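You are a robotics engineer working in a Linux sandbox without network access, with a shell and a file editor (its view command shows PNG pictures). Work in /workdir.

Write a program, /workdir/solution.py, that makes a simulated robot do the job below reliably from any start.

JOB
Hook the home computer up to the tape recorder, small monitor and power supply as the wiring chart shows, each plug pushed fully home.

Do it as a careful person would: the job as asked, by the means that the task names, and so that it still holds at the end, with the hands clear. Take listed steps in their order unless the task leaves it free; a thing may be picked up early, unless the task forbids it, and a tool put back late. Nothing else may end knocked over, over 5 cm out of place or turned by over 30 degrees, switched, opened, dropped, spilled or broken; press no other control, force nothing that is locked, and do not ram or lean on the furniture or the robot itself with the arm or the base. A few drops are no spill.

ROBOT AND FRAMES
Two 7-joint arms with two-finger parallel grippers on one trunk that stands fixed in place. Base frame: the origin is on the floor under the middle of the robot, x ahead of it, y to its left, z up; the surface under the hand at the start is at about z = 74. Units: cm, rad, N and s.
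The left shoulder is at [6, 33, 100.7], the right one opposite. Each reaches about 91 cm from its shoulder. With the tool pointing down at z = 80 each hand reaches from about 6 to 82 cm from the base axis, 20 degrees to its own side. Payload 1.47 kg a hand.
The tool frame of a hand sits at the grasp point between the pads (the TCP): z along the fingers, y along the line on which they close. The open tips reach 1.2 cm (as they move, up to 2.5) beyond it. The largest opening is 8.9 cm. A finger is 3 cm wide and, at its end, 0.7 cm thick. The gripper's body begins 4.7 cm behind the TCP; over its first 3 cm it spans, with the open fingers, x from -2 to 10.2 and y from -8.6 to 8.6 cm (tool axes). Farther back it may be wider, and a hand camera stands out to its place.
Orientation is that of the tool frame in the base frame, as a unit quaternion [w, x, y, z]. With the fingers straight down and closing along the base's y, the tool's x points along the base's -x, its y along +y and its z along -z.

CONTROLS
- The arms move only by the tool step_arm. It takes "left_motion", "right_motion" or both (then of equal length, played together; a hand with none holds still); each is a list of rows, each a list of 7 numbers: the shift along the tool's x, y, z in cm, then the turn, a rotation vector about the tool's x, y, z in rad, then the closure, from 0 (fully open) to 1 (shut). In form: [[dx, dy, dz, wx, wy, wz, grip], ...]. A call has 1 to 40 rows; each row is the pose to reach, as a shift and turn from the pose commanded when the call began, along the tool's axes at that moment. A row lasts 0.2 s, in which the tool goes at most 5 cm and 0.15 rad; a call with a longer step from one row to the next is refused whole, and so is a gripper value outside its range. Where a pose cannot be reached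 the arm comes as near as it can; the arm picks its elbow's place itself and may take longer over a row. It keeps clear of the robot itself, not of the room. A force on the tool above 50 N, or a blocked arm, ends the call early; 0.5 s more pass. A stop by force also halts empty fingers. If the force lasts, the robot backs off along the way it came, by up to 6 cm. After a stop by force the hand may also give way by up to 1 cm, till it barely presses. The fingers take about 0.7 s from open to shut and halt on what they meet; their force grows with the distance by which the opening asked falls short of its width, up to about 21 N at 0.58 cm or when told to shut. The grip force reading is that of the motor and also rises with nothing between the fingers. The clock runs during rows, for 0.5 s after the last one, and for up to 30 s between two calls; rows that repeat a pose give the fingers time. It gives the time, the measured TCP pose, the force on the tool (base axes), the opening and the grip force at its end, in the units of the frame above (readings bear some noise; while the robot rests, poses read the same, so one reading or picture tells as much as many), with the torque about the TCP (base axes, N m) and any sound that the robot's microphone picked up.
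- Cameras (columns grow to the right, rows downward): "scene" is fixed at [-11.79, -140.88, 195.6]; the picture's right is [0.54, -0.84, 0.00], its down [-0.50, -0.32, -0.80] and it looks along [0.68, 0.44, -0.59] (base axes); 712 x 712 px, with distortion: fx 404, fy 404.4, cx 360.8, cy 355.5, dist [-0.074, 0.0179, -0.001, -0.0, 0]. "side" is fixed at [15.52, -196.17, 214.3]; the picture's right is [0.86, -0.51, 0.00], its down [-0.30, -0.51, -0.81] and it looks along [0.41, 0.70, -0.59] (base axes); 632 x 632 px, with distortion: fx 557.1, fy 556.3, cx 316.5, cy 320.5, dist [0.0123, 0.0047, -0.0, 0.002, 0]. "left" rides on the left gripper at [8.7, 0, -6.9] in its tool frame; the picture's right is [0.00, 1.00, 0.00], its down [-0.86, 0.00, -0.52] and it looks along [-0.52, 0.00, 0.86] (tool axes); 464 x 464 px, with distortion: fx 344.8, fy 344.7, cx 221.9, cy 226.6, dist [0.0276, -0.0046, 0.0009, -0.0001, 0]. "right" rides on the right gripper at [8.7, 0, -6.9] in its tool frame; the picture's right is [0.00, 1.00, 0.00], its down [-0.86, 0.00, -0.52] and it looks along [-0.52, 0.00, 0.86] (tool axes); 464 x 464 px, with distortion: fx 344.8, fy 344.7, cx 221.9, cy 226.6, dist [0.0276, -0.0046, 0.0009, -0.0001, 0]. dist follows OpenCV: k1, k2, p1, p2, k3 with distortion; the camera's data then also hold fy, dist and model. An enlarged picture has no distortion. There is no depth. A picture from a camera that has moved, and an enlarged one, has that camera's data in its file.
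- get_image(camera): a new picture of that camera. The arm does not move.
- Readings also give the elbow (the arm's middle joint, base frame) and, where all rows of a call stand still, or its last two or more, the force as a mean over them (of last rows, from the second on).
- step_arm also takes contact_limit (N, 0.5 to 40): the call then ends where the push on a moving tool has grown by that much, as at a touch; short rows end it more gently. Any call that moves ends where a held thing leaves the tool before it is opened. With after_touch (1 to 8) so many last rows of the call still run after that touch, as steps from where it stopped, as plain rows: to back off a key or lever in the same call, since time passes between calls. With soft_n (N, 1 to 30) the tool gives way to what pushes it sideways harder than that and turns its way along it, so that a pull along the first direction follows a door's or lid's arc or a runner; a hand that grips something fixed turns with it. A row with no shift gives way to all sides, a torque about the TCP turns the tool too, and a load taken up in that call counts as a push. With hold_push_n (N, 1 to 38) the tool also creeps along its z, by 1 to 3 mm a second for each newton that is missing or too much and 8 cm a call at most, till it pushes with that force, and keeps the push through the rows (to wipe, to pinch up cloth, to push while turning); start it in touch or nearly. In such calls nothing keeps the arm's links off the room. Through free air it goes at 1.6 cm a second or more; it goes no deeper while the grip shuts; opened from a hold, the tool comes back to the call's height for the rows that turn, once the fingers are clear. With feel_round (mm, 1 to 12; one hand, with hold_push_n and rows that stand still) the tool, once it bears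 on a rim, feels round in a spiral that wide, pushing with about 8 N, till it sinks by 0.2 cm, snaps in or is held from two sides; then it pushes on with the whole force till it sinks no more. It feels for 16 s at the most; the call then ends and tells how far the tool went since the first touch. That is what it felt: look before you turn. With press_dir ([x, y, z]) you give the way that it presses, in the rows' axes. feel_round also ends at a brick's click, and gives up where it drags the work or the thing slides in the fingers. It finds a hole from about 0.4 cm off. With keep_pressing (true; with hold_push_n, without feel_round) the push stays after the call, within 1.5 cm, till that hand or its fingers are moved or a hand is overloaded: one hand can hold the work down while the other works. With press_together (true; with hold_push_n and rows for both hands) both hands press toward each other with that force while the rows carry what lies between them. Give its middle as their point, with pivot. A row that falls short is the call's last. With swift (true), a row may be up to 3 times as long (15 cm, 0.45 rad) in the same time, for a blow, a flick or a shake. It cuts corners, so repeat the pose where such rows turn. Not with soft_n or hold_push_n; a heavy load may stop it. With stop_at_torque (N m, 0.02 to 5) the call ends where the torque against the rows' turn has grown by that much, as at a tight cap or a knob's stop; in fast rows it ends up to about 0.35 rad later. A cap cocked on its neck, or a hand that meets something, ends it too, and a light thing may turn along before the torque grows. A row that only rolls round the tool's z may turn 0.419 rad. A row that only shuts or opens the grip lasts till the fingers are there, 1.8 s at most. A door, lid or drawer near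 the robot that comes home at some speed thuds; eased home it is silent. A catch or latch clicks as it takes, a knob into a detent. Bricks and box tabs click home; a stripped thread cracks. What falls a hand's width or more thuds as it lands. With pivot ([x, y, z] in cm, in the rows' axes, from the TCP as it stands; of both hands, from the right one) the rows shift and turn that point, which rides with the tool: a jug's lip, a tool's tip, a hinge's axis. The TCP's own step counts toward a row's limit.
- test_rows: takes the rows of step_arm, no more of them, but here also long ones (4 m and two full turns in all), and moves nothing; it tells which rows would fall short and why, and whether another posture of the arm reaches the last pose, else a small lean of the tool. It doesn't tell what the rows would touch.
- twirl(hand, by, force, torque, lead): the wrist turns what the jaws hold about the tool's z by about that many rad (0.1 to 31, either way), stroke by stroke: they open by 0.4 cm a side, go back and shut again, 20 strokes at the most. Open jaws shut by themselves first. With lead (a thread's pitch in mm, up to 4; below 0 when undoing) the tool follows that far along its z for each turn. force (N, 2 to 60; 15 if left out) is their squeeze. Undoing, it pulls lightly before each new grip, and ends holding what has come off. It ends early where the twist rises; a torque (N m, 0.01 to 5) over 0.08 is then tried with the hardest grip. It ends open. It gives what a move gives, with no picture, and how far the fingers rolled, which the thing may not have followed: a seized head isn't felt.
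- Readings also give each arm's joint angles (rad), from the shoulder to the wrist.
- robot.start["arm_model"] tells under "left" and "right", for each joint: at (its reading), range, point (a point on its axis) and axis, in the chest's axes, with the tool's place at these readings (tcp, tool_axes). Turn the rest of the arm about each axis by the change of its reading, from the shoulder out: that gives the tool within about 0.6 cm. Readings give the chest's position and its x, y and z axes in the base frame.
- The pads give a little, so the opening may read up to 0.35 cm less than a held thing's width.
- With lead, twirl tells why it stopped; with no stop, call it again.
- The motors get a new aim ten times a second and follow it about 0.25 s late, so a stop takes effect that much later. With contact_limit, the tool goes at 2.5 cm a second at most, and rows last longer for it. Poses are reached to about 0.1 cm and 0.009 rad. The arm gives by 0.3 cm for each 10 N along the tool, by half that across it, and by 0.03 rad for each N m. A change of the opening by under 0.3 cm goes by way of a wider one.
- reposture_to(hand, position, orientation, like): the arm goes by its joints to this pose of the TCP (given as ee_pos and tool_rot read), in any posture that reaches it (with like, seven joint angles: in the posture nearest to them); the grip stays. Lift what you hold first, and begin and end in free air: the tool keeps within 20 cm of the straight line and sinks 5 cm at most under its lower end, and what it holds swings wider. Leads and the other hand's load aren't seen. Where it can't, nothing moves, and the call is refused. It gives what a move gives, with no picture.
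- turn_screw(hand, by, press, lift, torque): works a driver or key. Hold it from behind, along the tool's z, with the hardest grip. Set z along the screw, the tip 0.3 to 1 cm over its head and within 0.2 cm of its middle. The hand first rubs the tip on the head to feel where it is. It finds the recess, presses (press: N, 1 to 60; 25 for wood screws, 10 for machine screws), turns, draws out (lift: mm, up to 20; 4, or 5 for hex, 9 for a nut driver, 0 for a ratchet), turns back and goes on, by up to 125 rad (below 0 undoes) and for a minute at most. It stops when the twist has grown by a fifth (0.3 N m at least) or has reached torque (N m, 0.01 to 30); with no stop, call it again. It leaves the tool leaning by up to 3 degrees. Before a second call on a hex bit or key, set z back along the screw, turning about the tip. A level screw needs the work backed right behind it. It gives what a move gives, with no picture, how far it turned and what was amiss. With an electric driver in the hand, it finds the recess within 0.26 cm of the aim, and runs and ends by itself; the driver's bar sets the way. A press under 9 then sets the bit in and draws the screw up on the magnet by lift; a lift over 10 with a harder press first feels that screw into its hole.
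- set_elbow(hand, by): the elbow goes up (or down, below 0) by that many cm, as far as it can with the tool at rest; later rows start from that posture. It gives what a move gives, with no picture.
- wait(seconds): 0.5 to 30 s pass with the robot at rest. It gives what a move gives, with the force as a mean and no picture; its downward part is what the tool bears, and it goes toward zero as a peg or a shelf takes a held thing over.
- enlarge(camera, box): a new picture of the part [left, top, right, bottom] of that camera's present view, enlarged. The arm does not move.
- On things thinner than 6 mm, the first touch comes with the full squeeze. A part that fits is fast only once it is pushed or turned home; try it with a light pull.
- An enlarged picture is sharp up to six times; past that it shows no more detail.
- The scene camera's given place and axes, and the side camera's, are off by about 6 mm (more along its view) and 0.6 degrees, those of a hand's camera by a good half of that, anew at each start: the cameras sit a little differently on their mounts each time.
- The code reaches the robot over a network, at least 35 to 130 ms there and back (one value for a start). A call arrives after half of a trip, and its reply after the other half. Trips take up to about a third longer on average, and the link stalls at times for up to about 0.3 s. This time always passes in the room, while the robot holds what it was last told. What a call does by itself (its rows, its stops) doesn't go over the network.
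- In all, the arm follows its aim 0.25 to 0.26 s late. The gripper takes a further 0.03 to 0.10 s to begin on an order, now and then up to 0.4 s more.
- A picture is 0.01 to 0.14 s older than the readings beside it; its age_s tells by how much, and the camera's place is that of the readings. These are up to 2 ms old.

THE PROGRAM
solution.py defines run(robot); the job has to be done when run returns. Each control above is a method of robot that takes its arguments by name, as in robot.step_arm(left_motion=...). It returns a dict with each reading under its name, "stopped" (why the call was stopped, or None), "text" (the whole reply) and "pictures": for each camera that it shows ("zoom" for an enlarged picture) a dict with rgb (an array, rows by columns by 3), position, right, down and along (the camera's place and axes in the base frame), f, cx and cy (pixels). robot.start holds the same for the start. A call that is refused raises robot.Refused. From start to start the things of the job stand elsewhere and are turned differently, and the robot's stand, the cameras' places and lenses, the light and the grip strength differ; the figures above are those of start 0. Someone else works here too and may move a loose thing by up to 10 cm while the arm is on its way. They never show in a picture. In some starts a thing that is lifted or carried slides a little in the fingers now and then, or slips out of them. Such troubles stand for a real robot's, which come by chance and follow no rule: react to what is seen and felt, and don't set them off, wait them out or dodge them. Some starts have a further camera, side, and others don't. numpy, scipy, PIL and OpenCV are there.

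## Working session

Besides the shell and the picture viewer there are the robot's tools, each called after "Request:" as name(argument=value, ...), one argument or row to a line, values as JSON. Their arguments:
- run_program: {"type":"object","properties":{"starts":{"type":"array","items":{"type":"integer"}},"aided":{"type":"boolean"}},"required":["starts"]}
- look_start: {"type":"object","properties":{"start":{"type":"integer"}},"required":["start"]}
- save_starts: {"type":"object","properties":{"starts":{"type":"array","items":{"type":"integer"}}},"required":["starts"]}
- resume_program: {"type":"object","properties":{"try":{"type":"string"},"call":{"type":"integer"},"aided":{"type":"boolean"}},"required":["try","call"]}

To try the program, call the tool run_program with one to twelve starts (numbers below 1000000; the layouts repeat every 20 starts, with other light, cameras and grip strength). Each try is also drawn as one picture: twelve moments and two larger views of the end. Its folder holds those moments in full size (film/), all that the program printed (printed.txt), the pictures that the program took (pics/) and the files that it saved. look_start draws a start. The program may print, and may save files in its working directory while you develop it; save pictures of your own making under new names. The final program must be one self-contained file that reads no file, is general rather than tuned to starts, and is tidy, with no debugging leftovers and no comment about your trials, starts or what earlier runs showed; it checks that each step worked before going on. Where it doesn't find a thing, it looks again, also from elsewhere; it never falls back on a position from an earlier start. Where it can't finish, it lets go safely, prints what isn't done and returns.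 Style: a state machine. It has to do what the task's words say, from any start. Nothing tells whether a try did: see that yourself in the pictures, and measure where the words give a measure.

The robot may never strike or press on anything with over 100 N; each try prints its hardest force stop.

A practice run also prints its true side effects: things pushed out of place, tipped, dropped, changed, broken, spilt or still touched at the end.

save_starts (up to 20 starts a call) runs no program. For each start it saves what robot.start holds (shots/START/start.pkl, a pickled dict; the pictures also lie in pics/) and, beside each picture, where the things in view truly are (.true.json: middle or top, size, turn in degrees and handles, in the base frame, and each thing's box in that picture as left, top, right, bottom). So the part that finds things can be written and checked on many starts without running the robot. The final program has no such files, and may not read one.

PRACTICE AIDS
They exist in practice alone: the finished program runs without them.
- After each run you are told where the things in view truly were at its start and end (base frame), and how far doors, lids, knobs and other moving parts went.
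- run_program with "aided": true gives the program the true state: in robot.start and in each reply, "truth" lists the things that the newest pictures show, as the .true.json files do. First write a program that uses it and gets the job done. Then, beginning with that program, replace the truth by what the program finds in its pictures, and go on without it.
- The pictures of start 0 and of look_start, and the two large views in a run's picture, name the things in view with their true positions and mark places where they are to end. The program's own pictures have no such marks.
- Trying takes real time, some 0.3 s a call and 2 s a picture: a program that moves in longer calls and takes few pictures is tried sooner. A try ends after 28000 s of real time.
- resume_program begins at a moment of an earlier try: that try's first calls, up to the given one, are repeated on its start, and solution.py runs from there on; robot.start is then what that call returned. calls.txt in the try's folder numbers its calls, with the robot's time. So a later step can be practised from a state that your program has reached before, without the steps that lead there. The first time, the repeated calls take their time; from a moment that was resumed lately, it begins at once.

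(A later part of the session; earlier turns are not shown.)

View /workdir/view/m0.png

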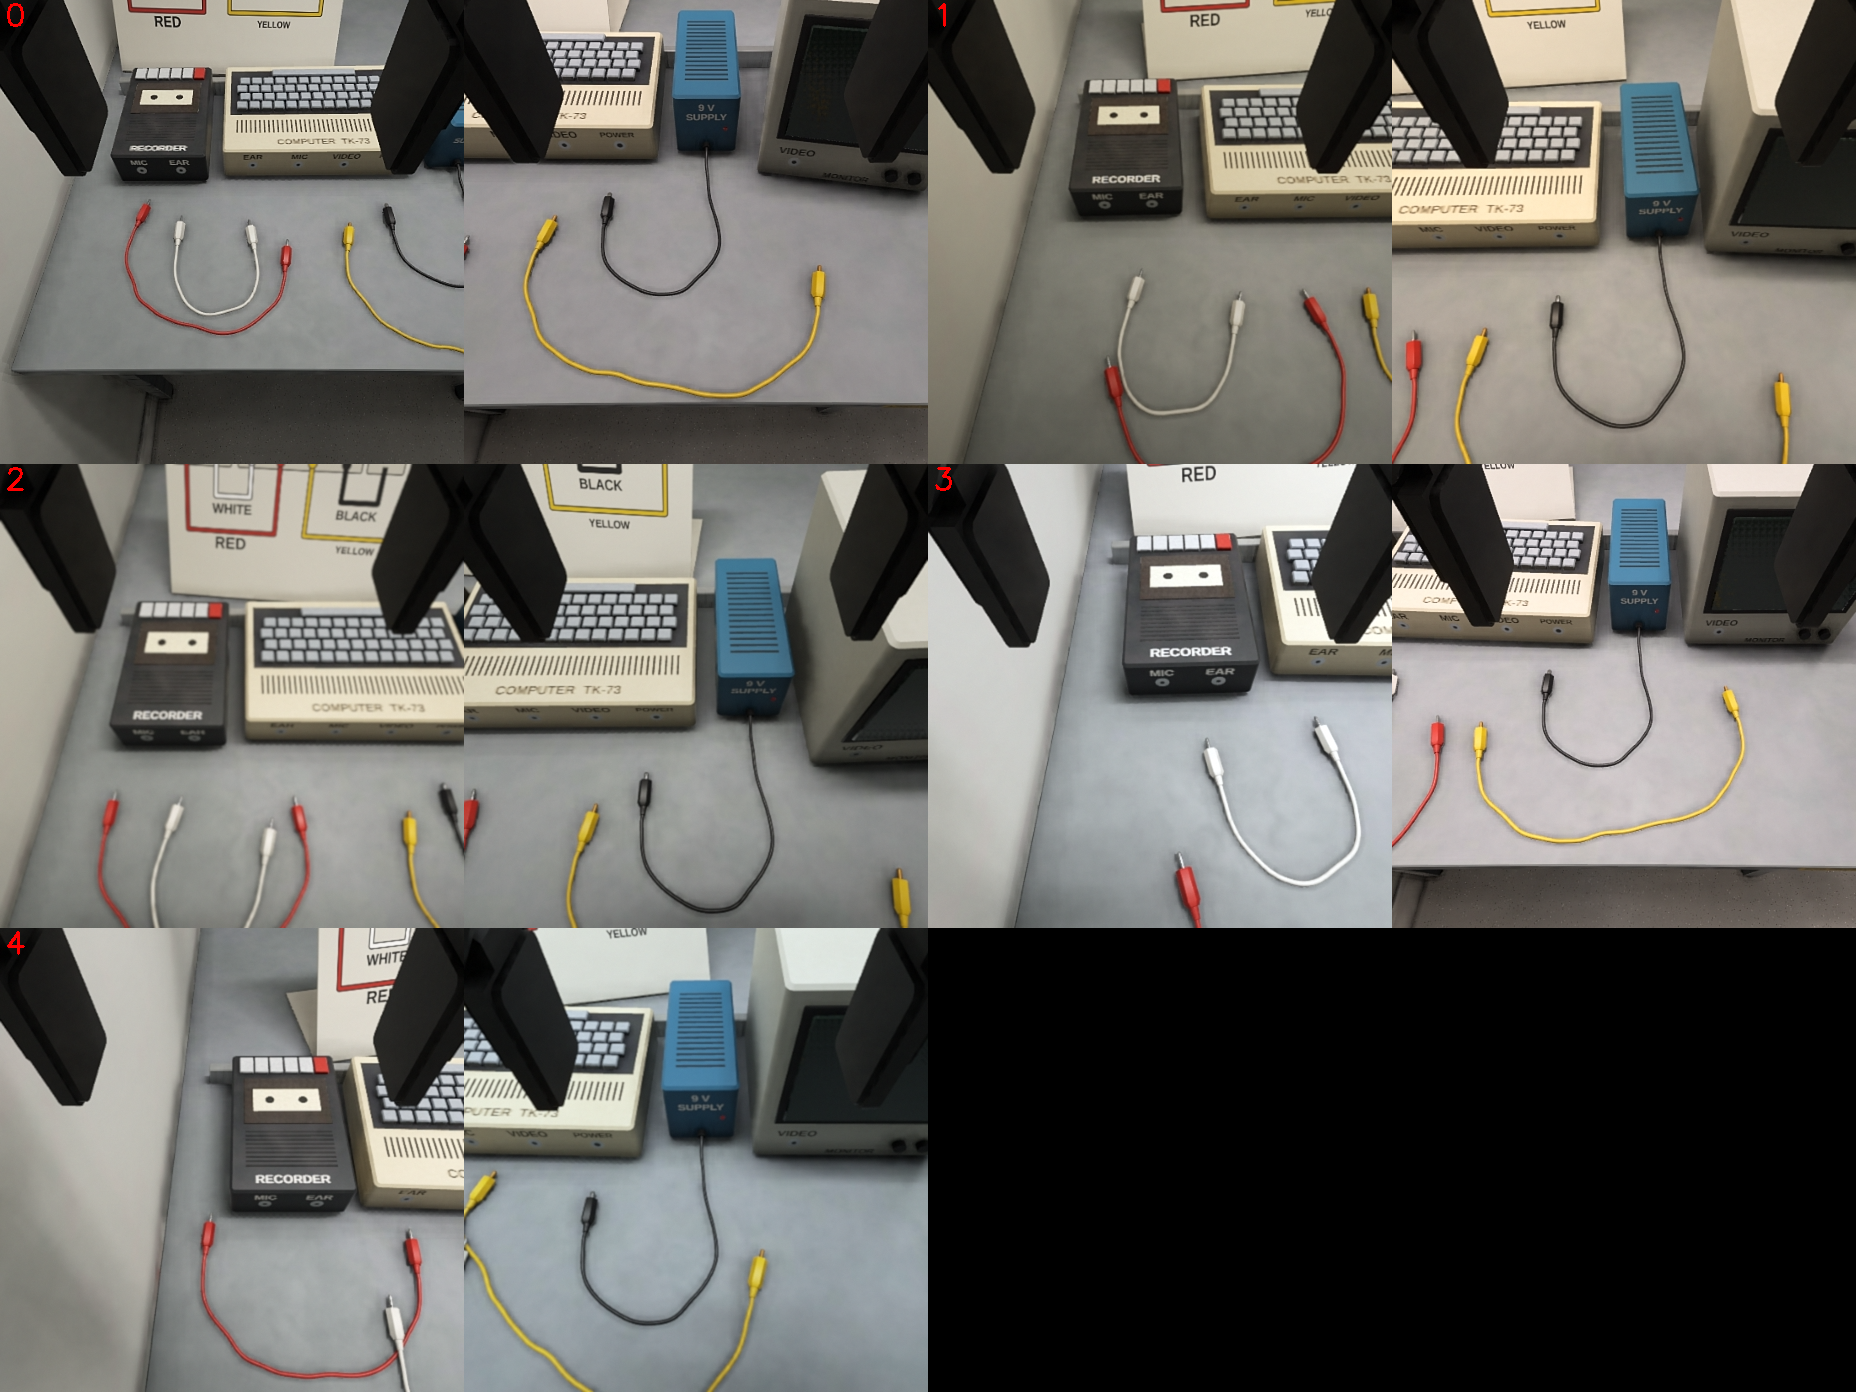

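View /workdir/view/m1.png

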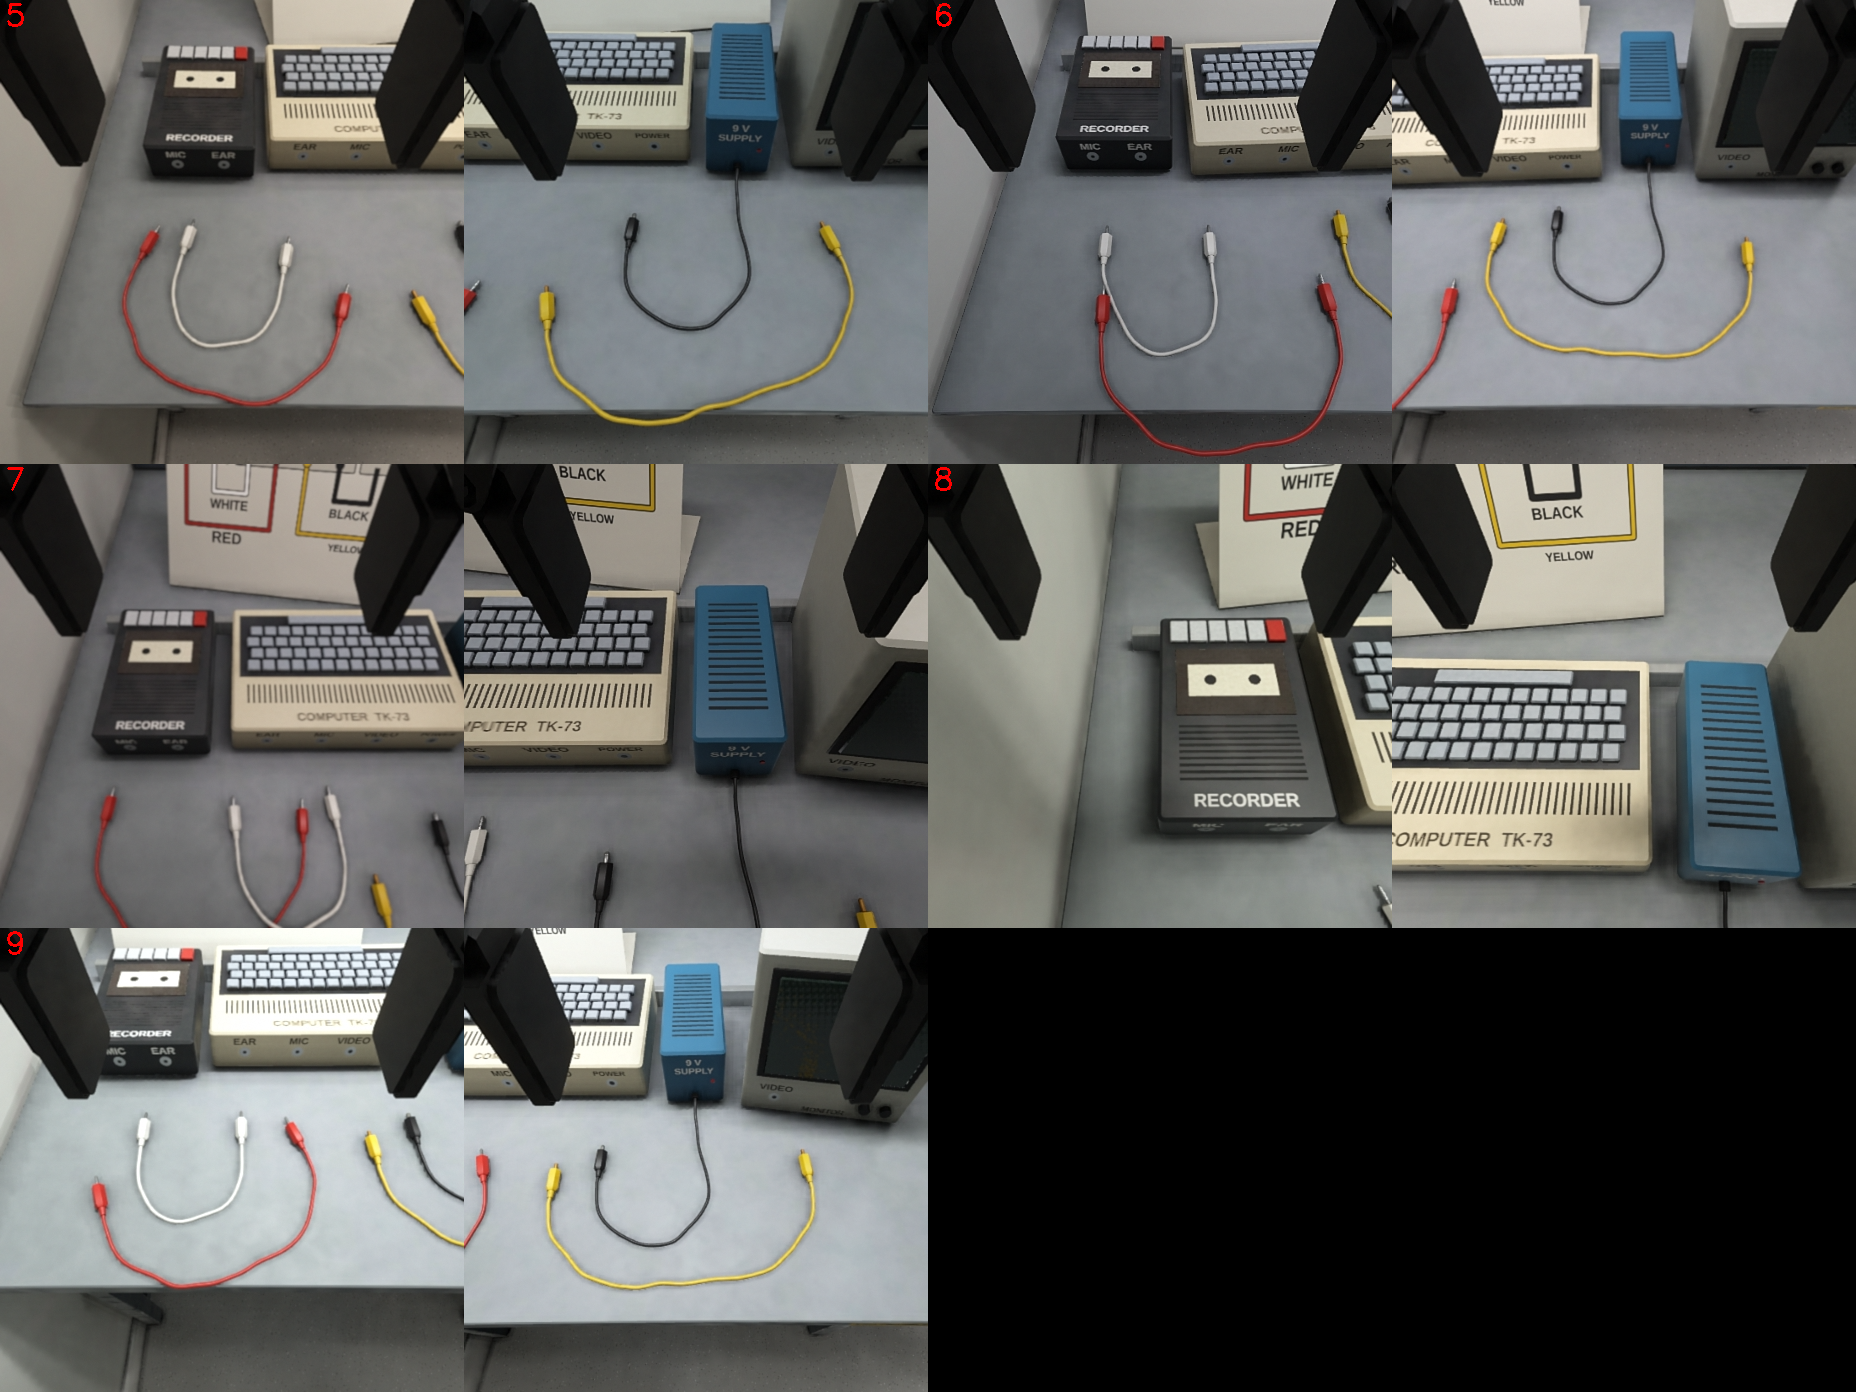

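View /workdir/view/m2.png

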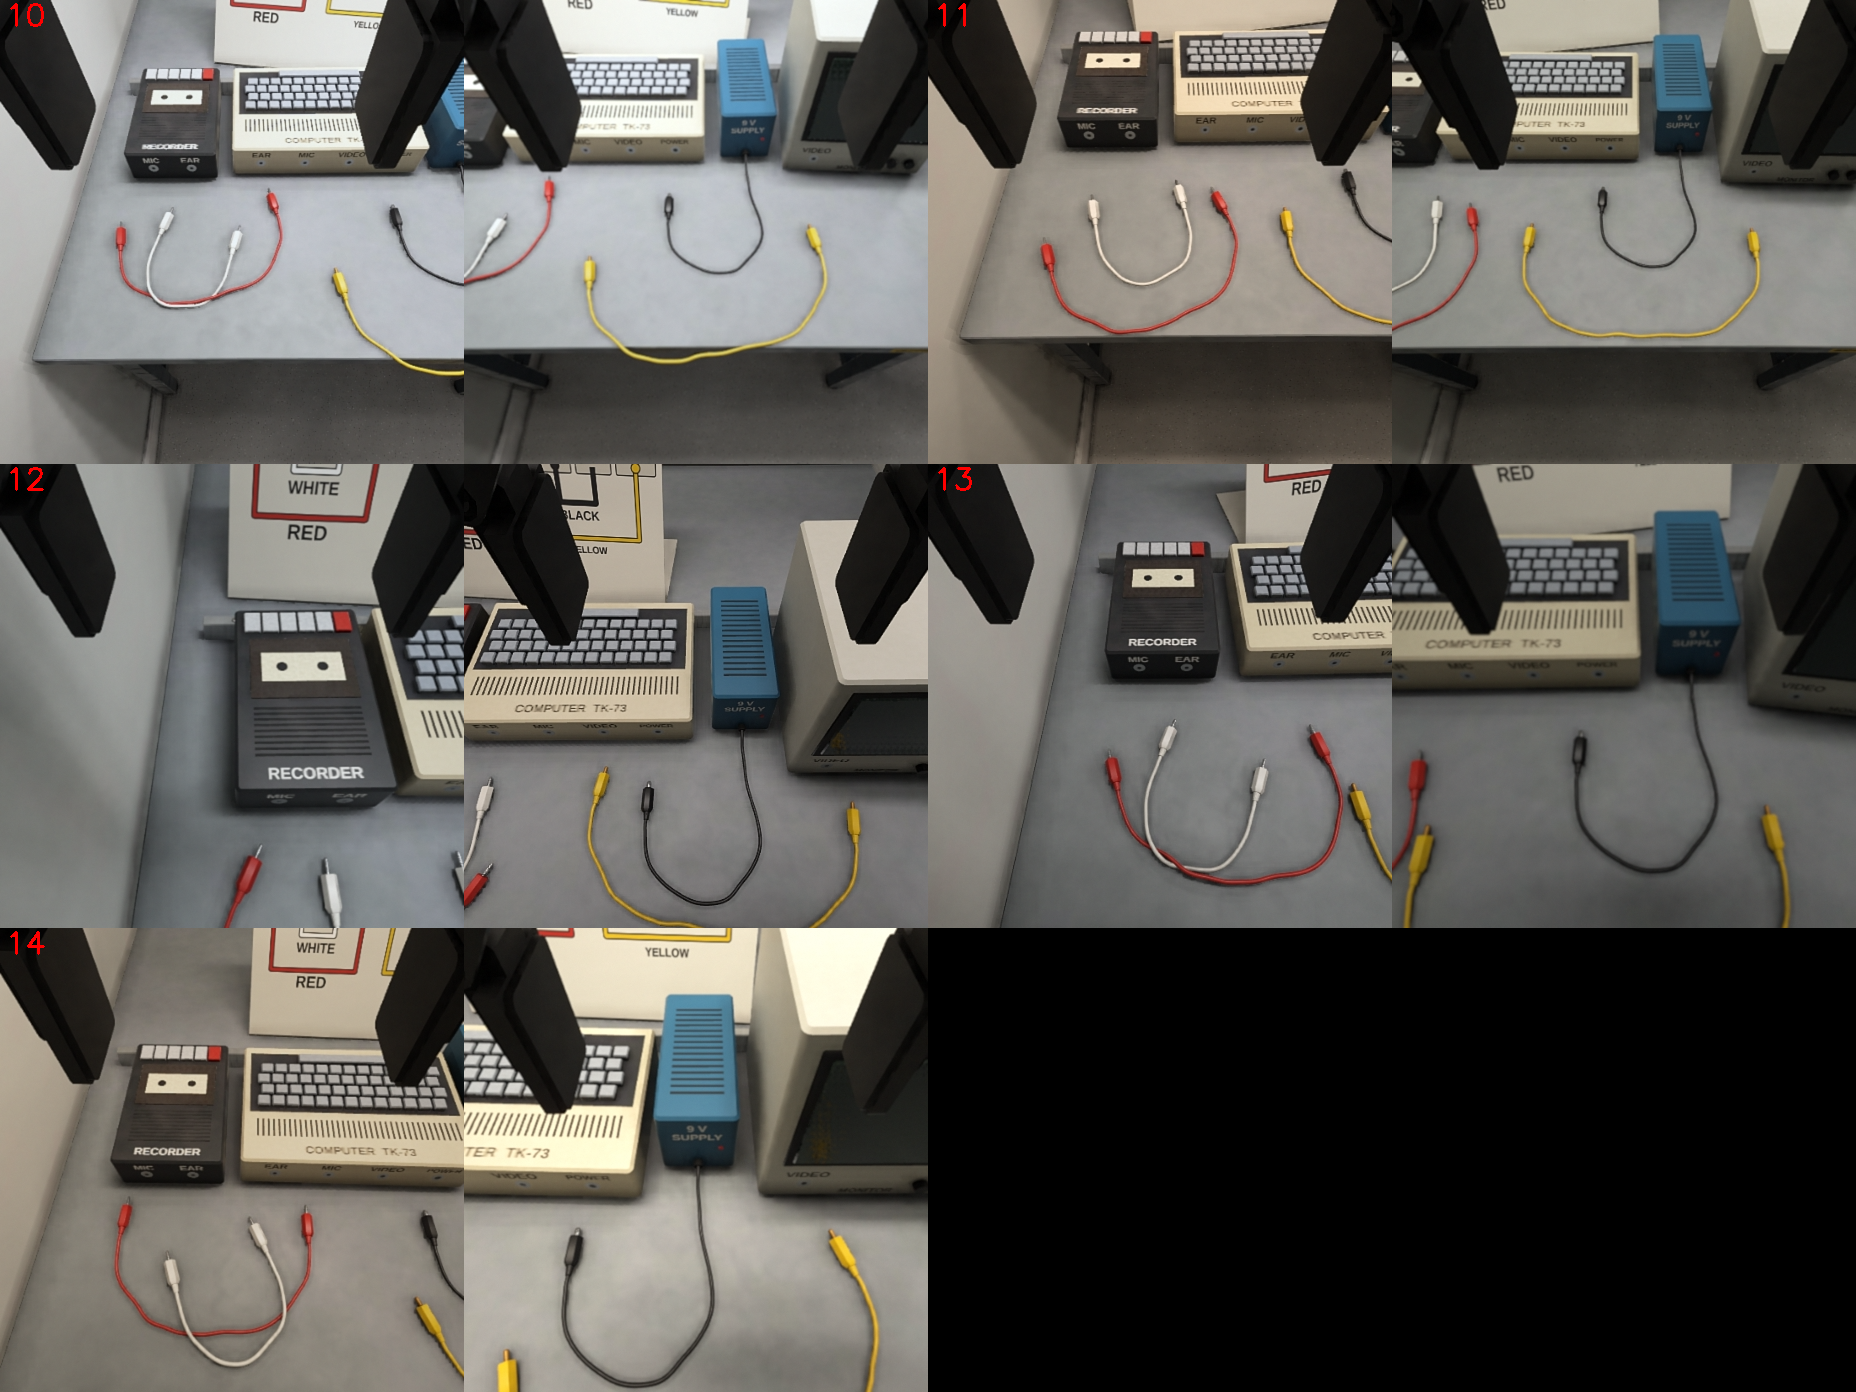

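View /workdir/view/m3.png

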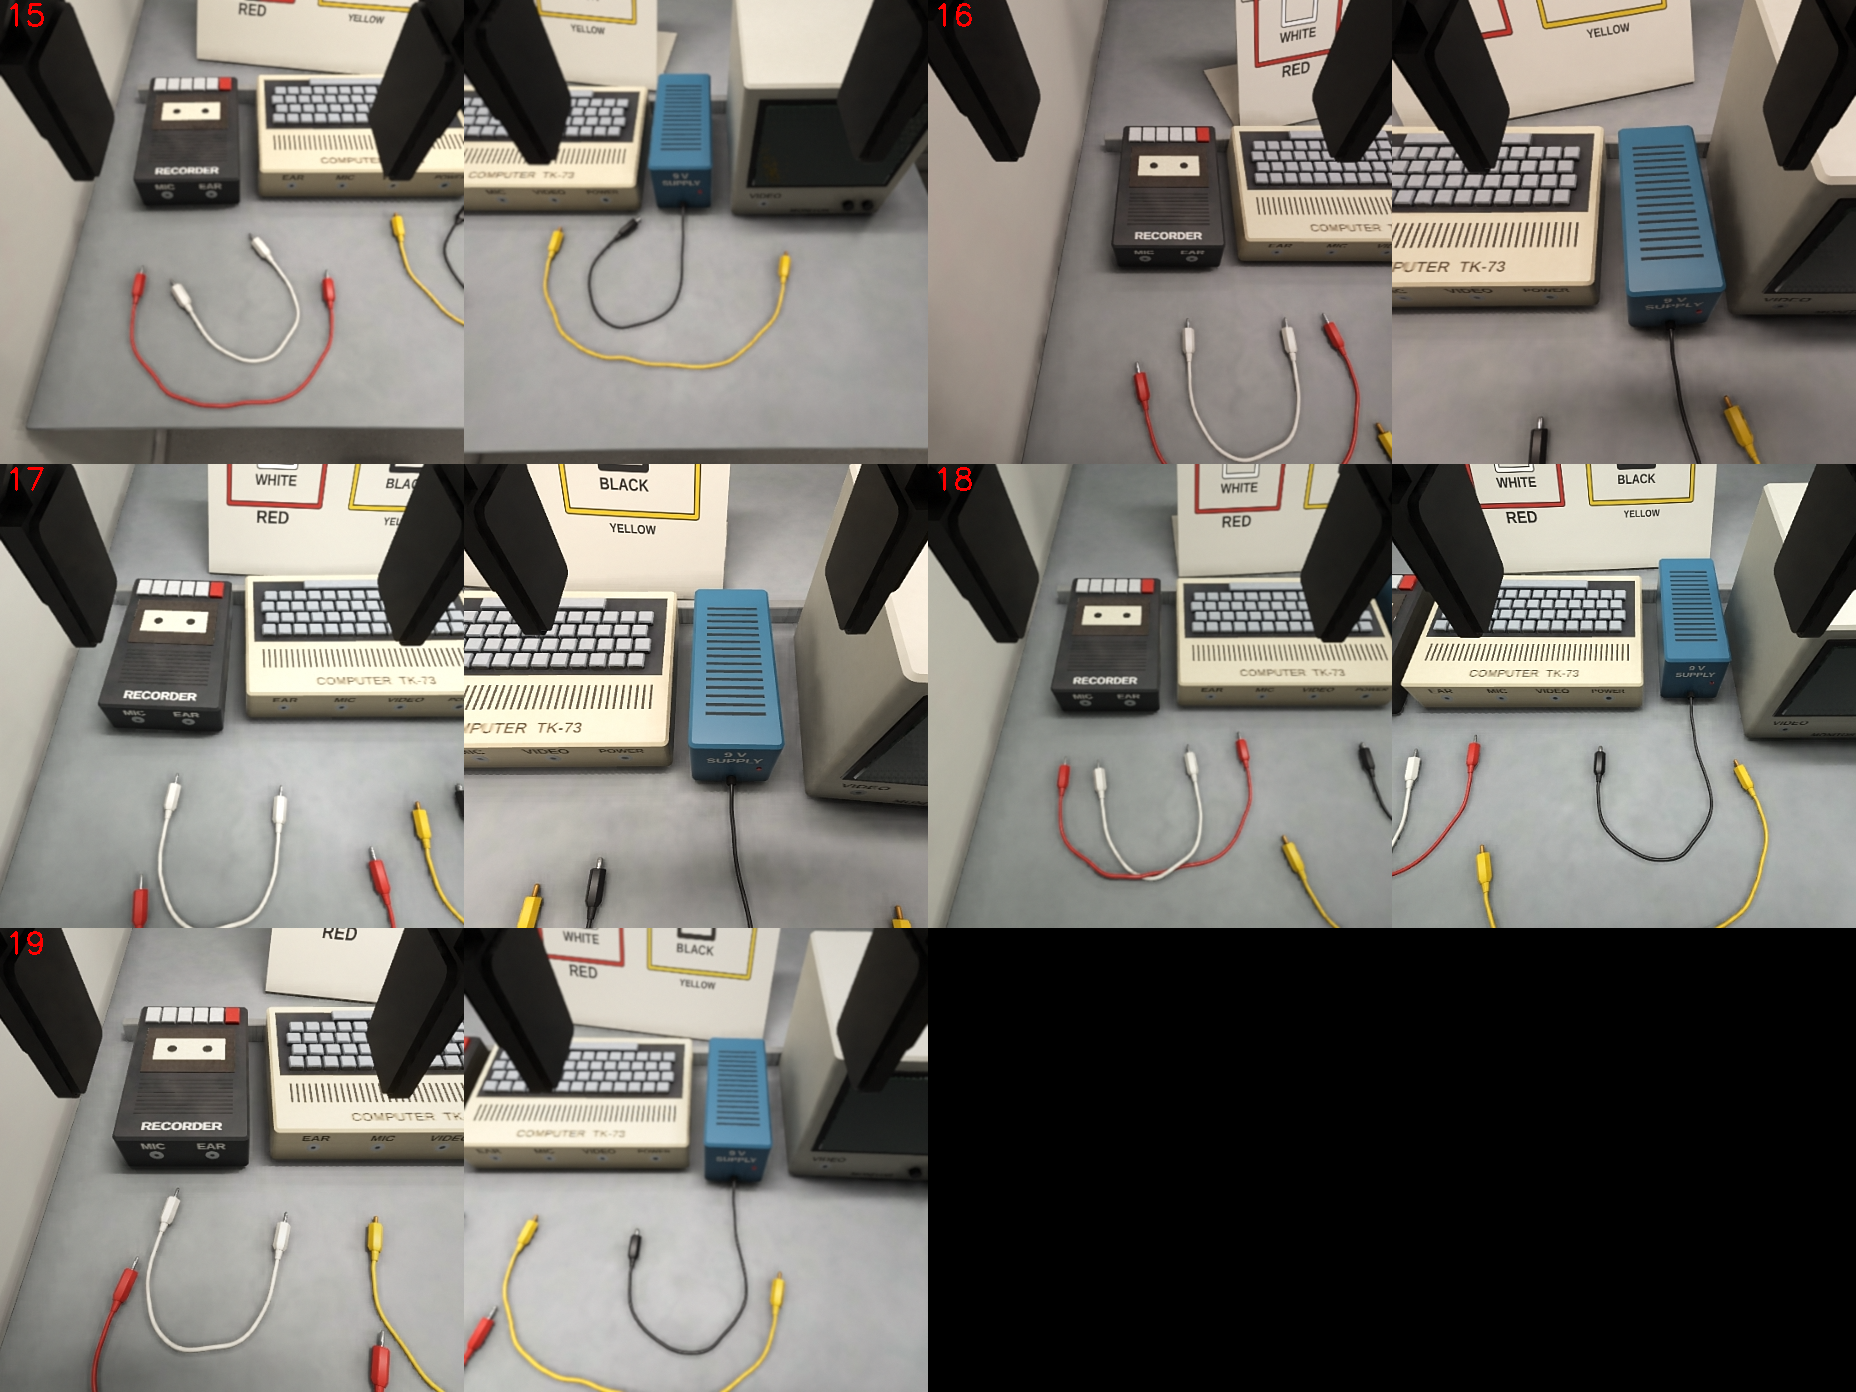

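```bash
cd /workdir; cat > dev/base.py <<'E'
import time, pickle
import numpy as np, cv2
from scipy.spatial.transform import Rotation as Rot

DOWN = np.array([[-1., 0, 0], [0, 1, 0], [0, 0, -1]])

def pose_rot(tilt, yaw=0.0):
    """fingers down, tilted forward by tilt (deg), turned by yaw (deg)"""
    return Rot.from_euler('z', yaw, degrees=True).as_matrix() @ Rot.from_euler('y', -tilt, degrees=True).as_matrix() @ DOWN

class Bot:
    def __init__(s, robot):
        s.r = robot; s.last = robot.start; s.grip = {'left': 0., 'right': 0.}; s.n = 0; s.log = []
    def pose(s, h):
        q = s.last[h + '_tool_rot']
        return np.array(s.last[h + '_ee_pos'], float), Rot.from_quat([q[1], q[2], q[3], q[0]]).as_matrix()
    def rows(s, h, p, R, step=3.0, grip=None, hold=0):
        p0, R0 = s.pose(h)
        d = R0.T @ (np.asarray(p, float) - p0); w = Rot.from_matrix(R0.T @ R).as_rotvec()
        n = int(max(1, np.ceil(np.linalg.norm(d) / step), np.ceil(np.linalg.norm(w) / 0.12)))
        g = s.grip[h] if grip is None else grip
        s.grip[h] = g
        rows = [[*map(float, d * k / n), *map(float, w * k / n), g] for k in range(1, n + 1)]
        return rows + [rows[-1]] * hold
    def call(s, h, rows, **kw):
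        t = time.time()
        s.last = s.r.step_arm(**{h + '_motion': rows}, **kw)
        L = s.last
        print('step', h, len(rows), kw, 'pos', L[h + '_ee_pos'], 'F', L[h + '_ft_force'], 'T', L[h + '_ft_torque'], 'w', L[h + '_grip_width'], L[h + '_gripper_force'], 'stop', L['stopped'], 'pics', list(L.get('pictures', {})), 't', L['clock'], 'rt %.1f' % (time.time() - t))
        return L
    def move(s, h, p, R=None, step=3.0, grip=None, hold=0, **kw):
        if R is None: R = s.pose(h)[1]
        return s.call(h, s.rows(h, p, R, step, grip, hold), **kw)
    def keep(s, r, key, name):
        pic = dict(r['pictures'][key]); pic['name'] = name
        pic['read'] = {k: v for k, v in s.last.items() if k not in ('pictures', 'text', 'arm_model')}
        pic['truth'] = r.get('truth')
        with open('k%02d_%s.pkl' % (s.n, name), 'wb') as f: pickle.dump(pic, f)
        s.n += 1
        return pic
    def pic(s, cam, name):
        t = time.time(); r = s.r.get_image(camera=cam); print('pic', name, 'rt %.1f' % (time.time() - t))
        return s.keep(r, cam, name)
    def zoom(s, cam, box, name):
        t = time.time(); r = s.r.enlarge(camera=cam, box=[int(b) for b in box]); print('zoom', name, 'rt %.1f' % (time.time() - t))
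        return s.keep(r, 'zoom', name)
E
cat > dev/e1.py <<'E'

def run(robot):
    b = Bot(robot)
    print({k: v for k, v in robot.start.items() if k == 'truth'})
    r = b.move('right', [30, -25, 105], pose_rot(0))
    print(r['text']); print(r.keys())
    b.move('left', [45, 15, 108], pose_rot(35))
    b.pic('left', 'chart')
    z = b.zoom('left', [60, 60, 400, 400], 'chartz')
    print({k: (v if k != 'rgb' else v.shape) for k, v in z.items()})
    b.move('left', [35, 25, 95], pose_rot(20))
    b.move('left', [40, 34.5, 82], pose_rot(20))
    b.pic('left', 'rec')
    b.zoom('left', [100, 150, 340, 390], 'recz')
    b.move('left', [40, 17, 82], pose_rot(20))
    b.pic('left', 'comp')
    b.zoom('left', [100, 150, 340, 390], 'compz')
    b.move('left', [40.5, 20.5, 82], pose_rot(0))
    b.pic('left', 'plug')
    z = b.zoom('left', [140, 120, 300, 280], 'plugz')
    b.move('left', [35, 30, 100], pose_rot(0))
    b.move('right', [35, -20, 82], pose_rot(20))
    b.pic('right', 'mon')
    b.zoom('right', [100, 150, 340, 390], 'monz')
    b.move('right', [41, 3, 82], pose_rot(0))
    b.pic('right', 'plug2')
    b.zoom('right', [120, 100, 320, 300], 'plug2z')
    b.move('right', [40, 3, 82], pose_rot(20))
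    b.pic('right', 'comp2')
    b.zoom('right', [100, 150, 340, 390], 'comp2z')
E
cat dev/base.py dev/e1.py > solution.py
```

```text
(no output)
```

Request:
run_program(
  starts=[2],
  aided=true,
)

```text
start 2: the program ran to its end; ended at 21 s after 24 calls; force stops 0; side effects: none; picture: runs/002_start2/film.png
truly, at the start (base frame, cm): white lead middle [30.2, 29.8, 74.4]; white plug middle [39.4, 33.4, 74.6], turned -105.0 degrees; white plug middle [36.8, 22.4, 74.6], turned -103.0 degrees; red lead middle [30.3, 29.7, 74.4]; red plug middle [40.0, 41.0, 74.6], turned -92.0 degrees; red plug middle [39.5, 18.7, 74.6], turned -82.0 degrees; yellow lead middle [25.1, -7.1, 74.3]; yellow plug middle [37.9, 6.0, 74.6], turned -102.0 degrees; yellow plug middle [31.6, -24.3, 74.6], turned -102.0 degrees; black lead middle [37.4, -8.0, 74.4]; black plug middle [41.4, 0.5, 74.6], turned -90.0 degrees; small monitor middle [55.3, -28.2, 84.5], turned -88.0 degrees; power supply middle [60.5, -11.5, 78.5], turned -90.0 degrees; home computer middle [59.8, 10.0, 77.5], turned -90.0 degrees; tape recorder middle [59.3, 34.5, 77.3], turned -90.0 degrees
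truly, at the end (base frame, cm): white lead middle [30.2, 29.8, 74.4]; white plug middle [39.4, 33.4, 74.6], turned -105.0 degrees; white plug middle [36.8, 22.4, 74.6], turned -103.0 degrees; red lead middle [30.3, 29.7, 74.4]; red plug middle [40.0, 41.0, 74.6], turned -92.0 degrees; red plug middle [39.5, 18.7, 74.6], turned -82.0 degrees; yellow lead middle [25.1, -7.1, 74.3]; yellow plug middle [37.9, 6.0, 74.6], turned -102.0 degrees; yellow plug middle [31.6, -24.3, 74.6], turned -102.0 degrees; black lead middle [37.4, -8.0, 74.4]; black plug middle [41.4, 0.5, 74.6], turned -90.0 degrees; home computer middle [59.8, 10.0, 77.5], turned -90.0 degrees; power supply middle [60.5, -11.5, 78.5], turned -90.0 degrees; tape recorder middle [59.3, 34.5, 77.3], turned -90.0 degrees; small monitor middle [55.3, -28.2, 84.5], turned -88.0 degrees
k lead', 'centre': [37.4, -8.0, 74.4], 'corners': [[50.4, -11.5, 75.8], [38.2, 0.6, 74.6], [30.4, -6.7, 74.2], [37.3, -13.0, 74.2]], 'top_z': 75.8}, {'name': 'black plug', 'centre': [41.4, 0.5, 74.6], 'size': [1.4, 1.2, 4.8], 'yaw': -90.0, 'tilt': 90, 'foot_top_z': [74.0, 75.2]}, {'name': 'small monitor', 'centre': [55.3, -28.2, 84.5], 'size': [21.0, 22.4, 21.0], 'yaw': -88.0, 'tilt': 0, 'foot_top_z': [74.0, 95.0]}, {'name': 'home computer', 'centre': [59.8, 10.0, 77.5], 'size': [30.0, 20.5, 6.9], 'yaw': -90.0, 'tilt': 0, 'foot_top_z': [74.0, 80.9]}, {'name': 'tape recorder', 'centre': [59.3, 34.5, 77.3], 'size': [14.0, 21.5, 6.5], 'yaw': -90.0, 'tilt': 0, 'foot_top_z': [74.0, 80.5]}, {'name': 'power supply', 'centre': [60.5, -11.5, 78.5], 'size': [8.0, 19.0, 9.0], 'yaw': -90.0, 'tilt': 0, 'foot_top_z': [74.0, 83.0]}, {'name': 'blue wiping cloth', 'centre': [37.3, -62.2, 85.1], 'corners': [[45.5, -69.5, 85.1], [44.4, -53.8, 85.1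], [28.7, -54.7, 85.1], [29.8, -70.4, 85.1]], 'top_z': 85.3}]}
step left 7 {} pos [40.86, 19.22, 102.38] F [1.0, -0.1, 1.2] T [0.03, -0.02, 0.0] w 8.87 0.1 stop stopped in row 5 (left hand): the arm was blocked (forearm on something outside); the commanded pose is now the measured one pics [] t 6.5 rt 1.6
step left 9 {} pos [40.27, 33.72, 83.52] F [0.1, -0.1, -0.2] T [0.02, -0.01, -0.01] w 8.87 0.1 stop stopped in row 9 (left hand): the arm was blocked; the commanded pose is now the measured one pics [] t 9.1 rt 2.8
pic rec rt 1.3
zoom recz rt 1.2
step left 6 {} pos [40.06, 16.76, 82.16] F [-1.2, -0.3, 1.1] T [0.03, -0.01, 0.0] w 8.87 0.1 stop None pics [] t 11.2 rt 2.5
pic comp rt 1.4
zoom compz rt 0.9
step left 3 {} pos [40.44, 20.8, 81.81] F [0.4, 0.4, -0.1] T [0.0, -0.03, 0.01] w 8.87 0.1 stop None pics [] t 12.7 rt 1.1
pic plug rt 1.7
zoom plugz rt 0.9
step left 8 {} pos [37.27, 25.67, 91.37] F [0.2, 0.5, 0.0] T [0.0, 0.01, 0.0] w 8.87 0.1 stop stopped in row 6 (left hand): the arm was blocked; the commanded pose is now the measured one pics [] t 14.7 rt 1.5
step right 9 {} pos [35.02, -19.9, 82.07] F [-0.1, -0.2, 0.4] T [-0.01, -0.02, -0.01] w 8.89 0.0 stop None pics [] t 17.1 rt 2.0
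pic mon rt 1.3
zoom monz rt 1.1
step right 8 {} pos [40.8, 2.93, 81.99] F [0.5, -0.2, 0.1] T [-0.01, -0.01, 0.0] w 8.89 0.1 stop None pics [] t 19.6 rt 2.2
pic plug2 rt 1.8
zoom plug2z rt 0.9
step right 3 {} pos [40.07, 3.0, 82.1] F [0.7, 0.5, -0.6] T [0.02, 0.02, 0.0] w 8.89 0.0 stop None pics [] t 21.1 rt 1.1
pic comp2 rt 1.3
zoom comp2z rt 1.0
```

```bash
cd /workdir; ls runs runs/002_start2 runs/002_start2/*/; cut -c1-400 runs/002_start2/printed.txt | head -40; cat runs/002_start2/calls.txt | cut -c1-200
```

```text
runs:
002_start2

runs/002_start2:
calls.txt
film
film.png
k00_chart.pkl
k01_chartz.pkl
k02_rec.pkl
k03_recz.pkl
k04_comp.pkl
k05_compz.pkl
k06_plug.pkl
k07_plugz.pkl
k08_mon.pkl
k09_monz.pkl
k10_plug2.pkl
k11_plug2z.pkl
k12_comp2.pkl
k13_comp2z.pkl
pics
printed.txt
solution.py

runs/002_start2/film/:
00_0s.png
01_0s.png
02_7s.png
03_7s.png
04_7s.png
05_13s.png
06_13s.png
07_20s.png
08_20s.png
09_20s.png
10_21s.png
11_21s.png

runs/002_start2/pics/:
000_left.json
000_left.png
000_right.json
000_right.png
000_scene.json
000_scene.png
000_side.json
000_side.png
003_left.json
003_left.png
004_zoom.json
004_zoom.png
008_left.json
008_left.png
009_zoom.json
009_zoom.png
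011_left.json
011_left.png
012_zoom.json
012_zoom.png
015_left.json
015_left.png
016_zoom.json
016_zoom.png
019_right.json
019_right.png
020_zoom.json
020_zoom.png
023_right.json
023_right.png
024_zoom.json
024_zoom.png
026_right.json
026_right.png
027_zoom.json
027_zoom.png
{'truth': [{'name': 'white lead', 'centre': [30.2, 29.8, 74.4], 'corners': [[37.1, 34.1, 74.6], [28.3, 33.9, 74.6], [27.2, 26.2, 74.2], [34.5, 22.9, 74.6]], 'top_z': 74.6}, {'name': 'white plug', 'centre': [39.4, 33.4, 74.6], 'size': [1.4, 1.2, 5.2], 'yaw': -105.0, 'tilt': 90, 'foot_top_z': [74.0, 75.2]}, {'name': 'white plug', 'centre': [36.8, 22.4, 74.6], 'size': [1.4, 1.2, 5.2], 'yaw': -103.0, 
step right 7 {} pos [29.75, -24.92, 104.92] F [-0.4, -0.6, -0.2] T [0.0, 0.01, -0.02] w 8.89 0.0 stop None pics [] t 2.1 rt 1.9
clock: 2.1
left_ee_pos: [38.64, 25.46, 109.76]
left_tool_rot: [0.0, 0.0, 1.0, 0.0]
left_ft_force: [-0.1, 1.5, -0.7]
left_ft_torque: [0.01, 0.04, -0.03]
left_grip_width: 8.87
left_gripper_force: 0.1
left_joint angles: [0.344, -0.48, -0.087, 2.119, -0.04, 1.501, -2.873]
left_elbow: [-2.28, 36.7, 129.1]
right_ee_pos: [29.75, -24.92, 104.92]
right_tool_rot: [0.001, 0.0, 1.0, 0.002]
right_ft_force: [-0.4, -0.6, -0.2]
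right_ft_torque: [0.0, 0.01, -0.02]
right_grip_width: 8.89
right_gripper_force: 0.0
right_joint angles: [0.557, -0.812, -0.152, 2.457, -0.108, 1.489, -2.681]
right_elbow: [-8.62, -43.25, 124.54]
right joints allow a turn about the tool's z of: [6.283, -1.92]
chest position: [0.01, 0.01, 100.7]
chest axes: [[1.0, 0.0, 0.0], [0.0, 1.0, 0.0], [0.0, 0.0, 1.0]]
dict_keys(['stopped', 'text', 'clock', 'left_ee_pos', 'left_tool_rot', 'left_ft_force', 'left_ft_torque', 'left_grip_width', 'left_gripper_force', 'left_joint angles', 'left_elbow', 'right_ee_pos', 'right_tool_rot', 'right_ft_force', 'right_ft_torque', 'right_grip_width', 'right_gripper_force', 'right_joint angles', 'right_elbow', "right joints allow a turn about the tool's z of", 'chest position'
step left 6 {} pos [44.92, 14.96, 107.94] F [-0.6, -0.3, 1.0] T [-0.04, 0.01, 0.0] w 8.87 0.0 stop None pics [] t 3.9 rt 1.4
pic chart rt 1.5
zoom chartz rt 1.0
{'position': array([ 33.85,  14.96, 108.8 ]), 'right': array([ 2.7e-03,  1.0e+00, -1.0e-04]), 'down': array([ 0.4077, -0.0011,  0.9131]), 'along': array([ 0.9131, -0.0026, -0.4077]), 'f': 473.4, 'cx': 220.9, 'cy': 227.6, 'age_s': 0.033, 'rgb': (464, 464, 3), 'name': 'chartz', 'read': {'stopped': None, 'clock': 3.9, 'left_ee_pos': [44.92, 14.96, 107.94], 'left_tool_rot': [0.298, 0.001, 0.955, 0.0],
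step left 7 {} pos [40.86, 19.22, 102.38] F [1.0, -0.1, 1.2] T [0.03, -0.02, 0.0] w 8.87 0.1 stop stopped in row 5 (left hand): the arm was blocked (forearm on something outside); the commanded pose is now the measured one pics [] t 6.5 rt 1.6
step left 9 {} pos [40.27, 33.72, 83.52] F [0.1, -0.1, -0.2] T [0.02, -0.01, -0.01] w 8.87 0.1 stop stopped in row 9 (left hand): the arm was blocked; the commanded pose is now the measured one pics [] t 9.1 rt 2.8
pic rec rt 1.3
zoom recz rt 1.2
step left 6 {} pos [40.06, 16.76, 82.16] F [-1.2, -0.3, 1.1] T [0.03, -0.01, 0.0] w 8.87 0.1 stop None pics [] t 11.2 rt 2.5
pic comp rt 1.4
zoom compz rt 0.9
step left 3 {} pos [40.44, 20.8, 81.81] F [0.4, 0.4, -0.1] T [0.0, -0.03, 0.01] w 8.87 0.1 stop None pics [] t 12.7 rt 1.1
pic plug rt 1.7
zoom plugz rt 0.9
step left 8 {} pos [37.27, 25.67, 91.37] F [0.2, 0.5, 0.0] T [0.0, 0.01, 0.0] w 8.87 0.1 stop stopped in row 6 (left hand): the arm was blocked; the commanded pose is now the measured one pics [] t 14.7 rt 1.5
step right 9 {} pos [35.02, -19.9, 82.07] F [-0.1, -0.2, 0.4] T [-0.01, -0.02, -0.01] w 8.89 0.0 stop None pics [] t 17.1 rt 2.0
pic mon rt 1.3
1 2.1 s step_arm
2 3.9 s step_arm
3 4.0 s get_image
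4 4.2 s enlarge
5 6.5 s step_arm
6 9.1 s step_arm
7 9.2 s get_image
8 9.3 s enlarge
9 11.2 s step_arm
10 11.3 s get_image
11 11.4 s enlarge
12 12.7 s step_arm
13 12.8 s get_image
14 12.9 s enlarge
15 14.7 s step_arm
16 17.1 s step_arm
17 17.2 s get_image
18 17.4 s enlarge
19 19.6 s step_arm
20 19.8 s get_image
21 19.9 s enlarge
22 21.1 s step_arm
23 21.2 s get_image
24 21.4 s enlarge
```

View /workdir/runs/002_start2/film.png

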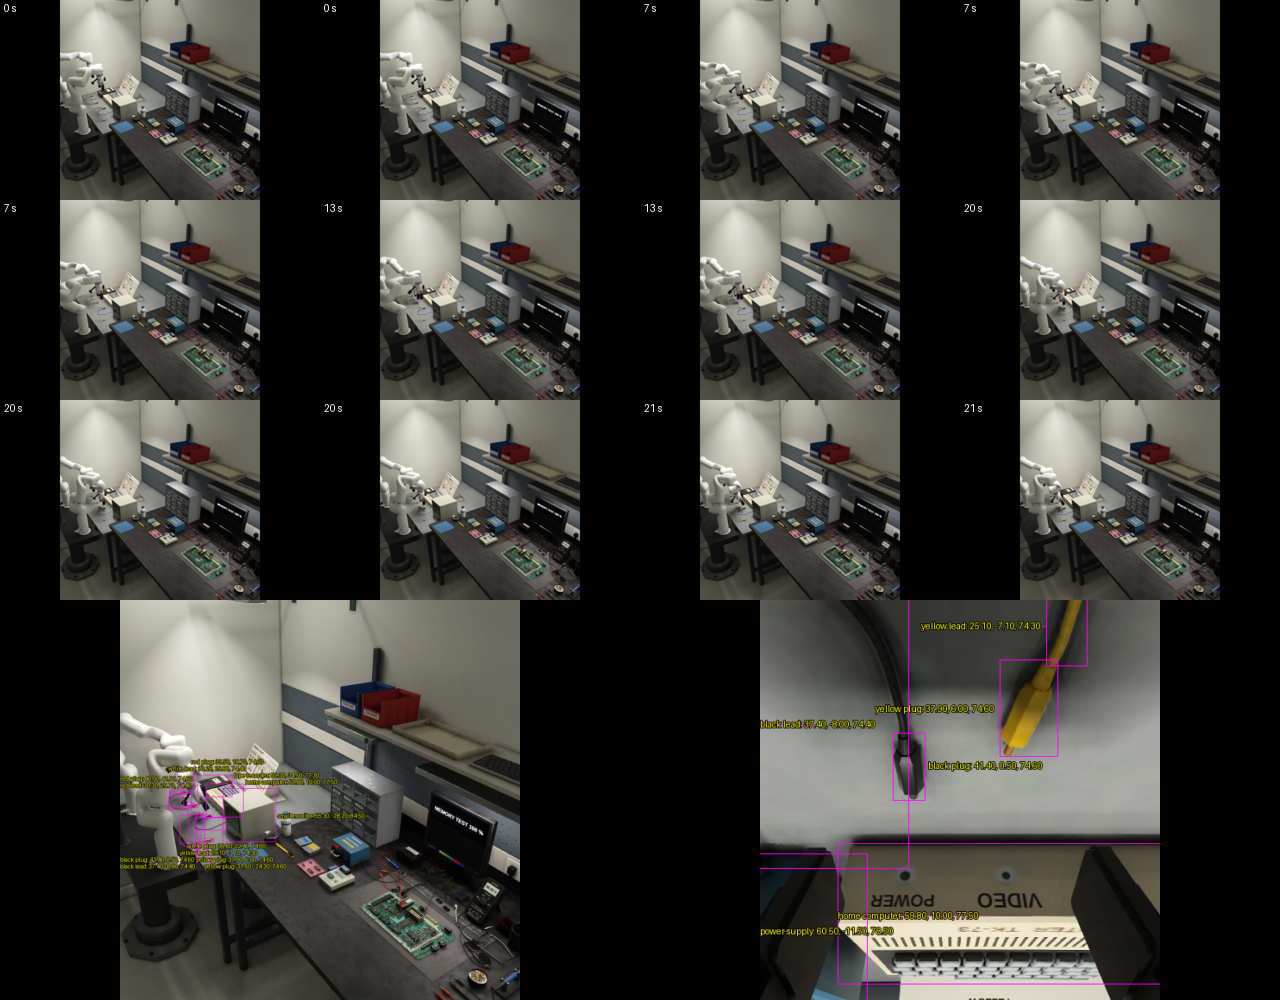

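```bash
cd /workdir; cat > dev/sheet.py <<'E'
import sys,pickle,glob,numpy as np,cv2,os
def sheet(files,out,cols=4,size=464):
    tiles=[]
    for f in files:
        if f.endswith('.pkl'): im=pickle.load(open(f,'rb'))['rgb'][::-1,::-1,::-1]
        else:
            im=cv2.imread(f)
            if '/pics/' in f and 'scene' not in f and 'side' not in f: im=im[::-1,::-1]
        h,w=im.shape[:2]; k=size/max(h,w)
        im=cv2.resize(np.ascontiguousarray(im),None,fx=k,fy=k,interpolation=cv2.INTER_AREA if k<1 else cv2.INTER_CUBIC)
        t=np.zeros((size,size,3),np.uint8); t[:im.shape[0],:im.shape[1]]=im[:size,:size]
        cv2.putText(t,os.path.basename(f)[:-4],(3,14),0,0.5,(0,255,0),1); tiles.append(t)
    while len(tiles)%cols: tiles.append(np.zeros_like(tiles[0]))
    cv2.imwrite(out,np.vstack([np.hstack(tiles[i:i+cols]) for i in range(0,len(tiles),cols)]))
if __name__=='__main__':
    sheet(sys.argv[4:],sys.argv[1],int(sys.argv[2]),int(sys.argv[3]))
E
python3 dev/sheet.py view/a.png 4 464 runs/002_start2/k{01,02,03,04,05,06,07,08,09,10,11,13}*.pkl;  python3 dev/sheet.py view/b.png 2 712 runs/002_start2/film/02_7s.png runs/002_start2/film/05_13s.png
```

```text
(no output)
```

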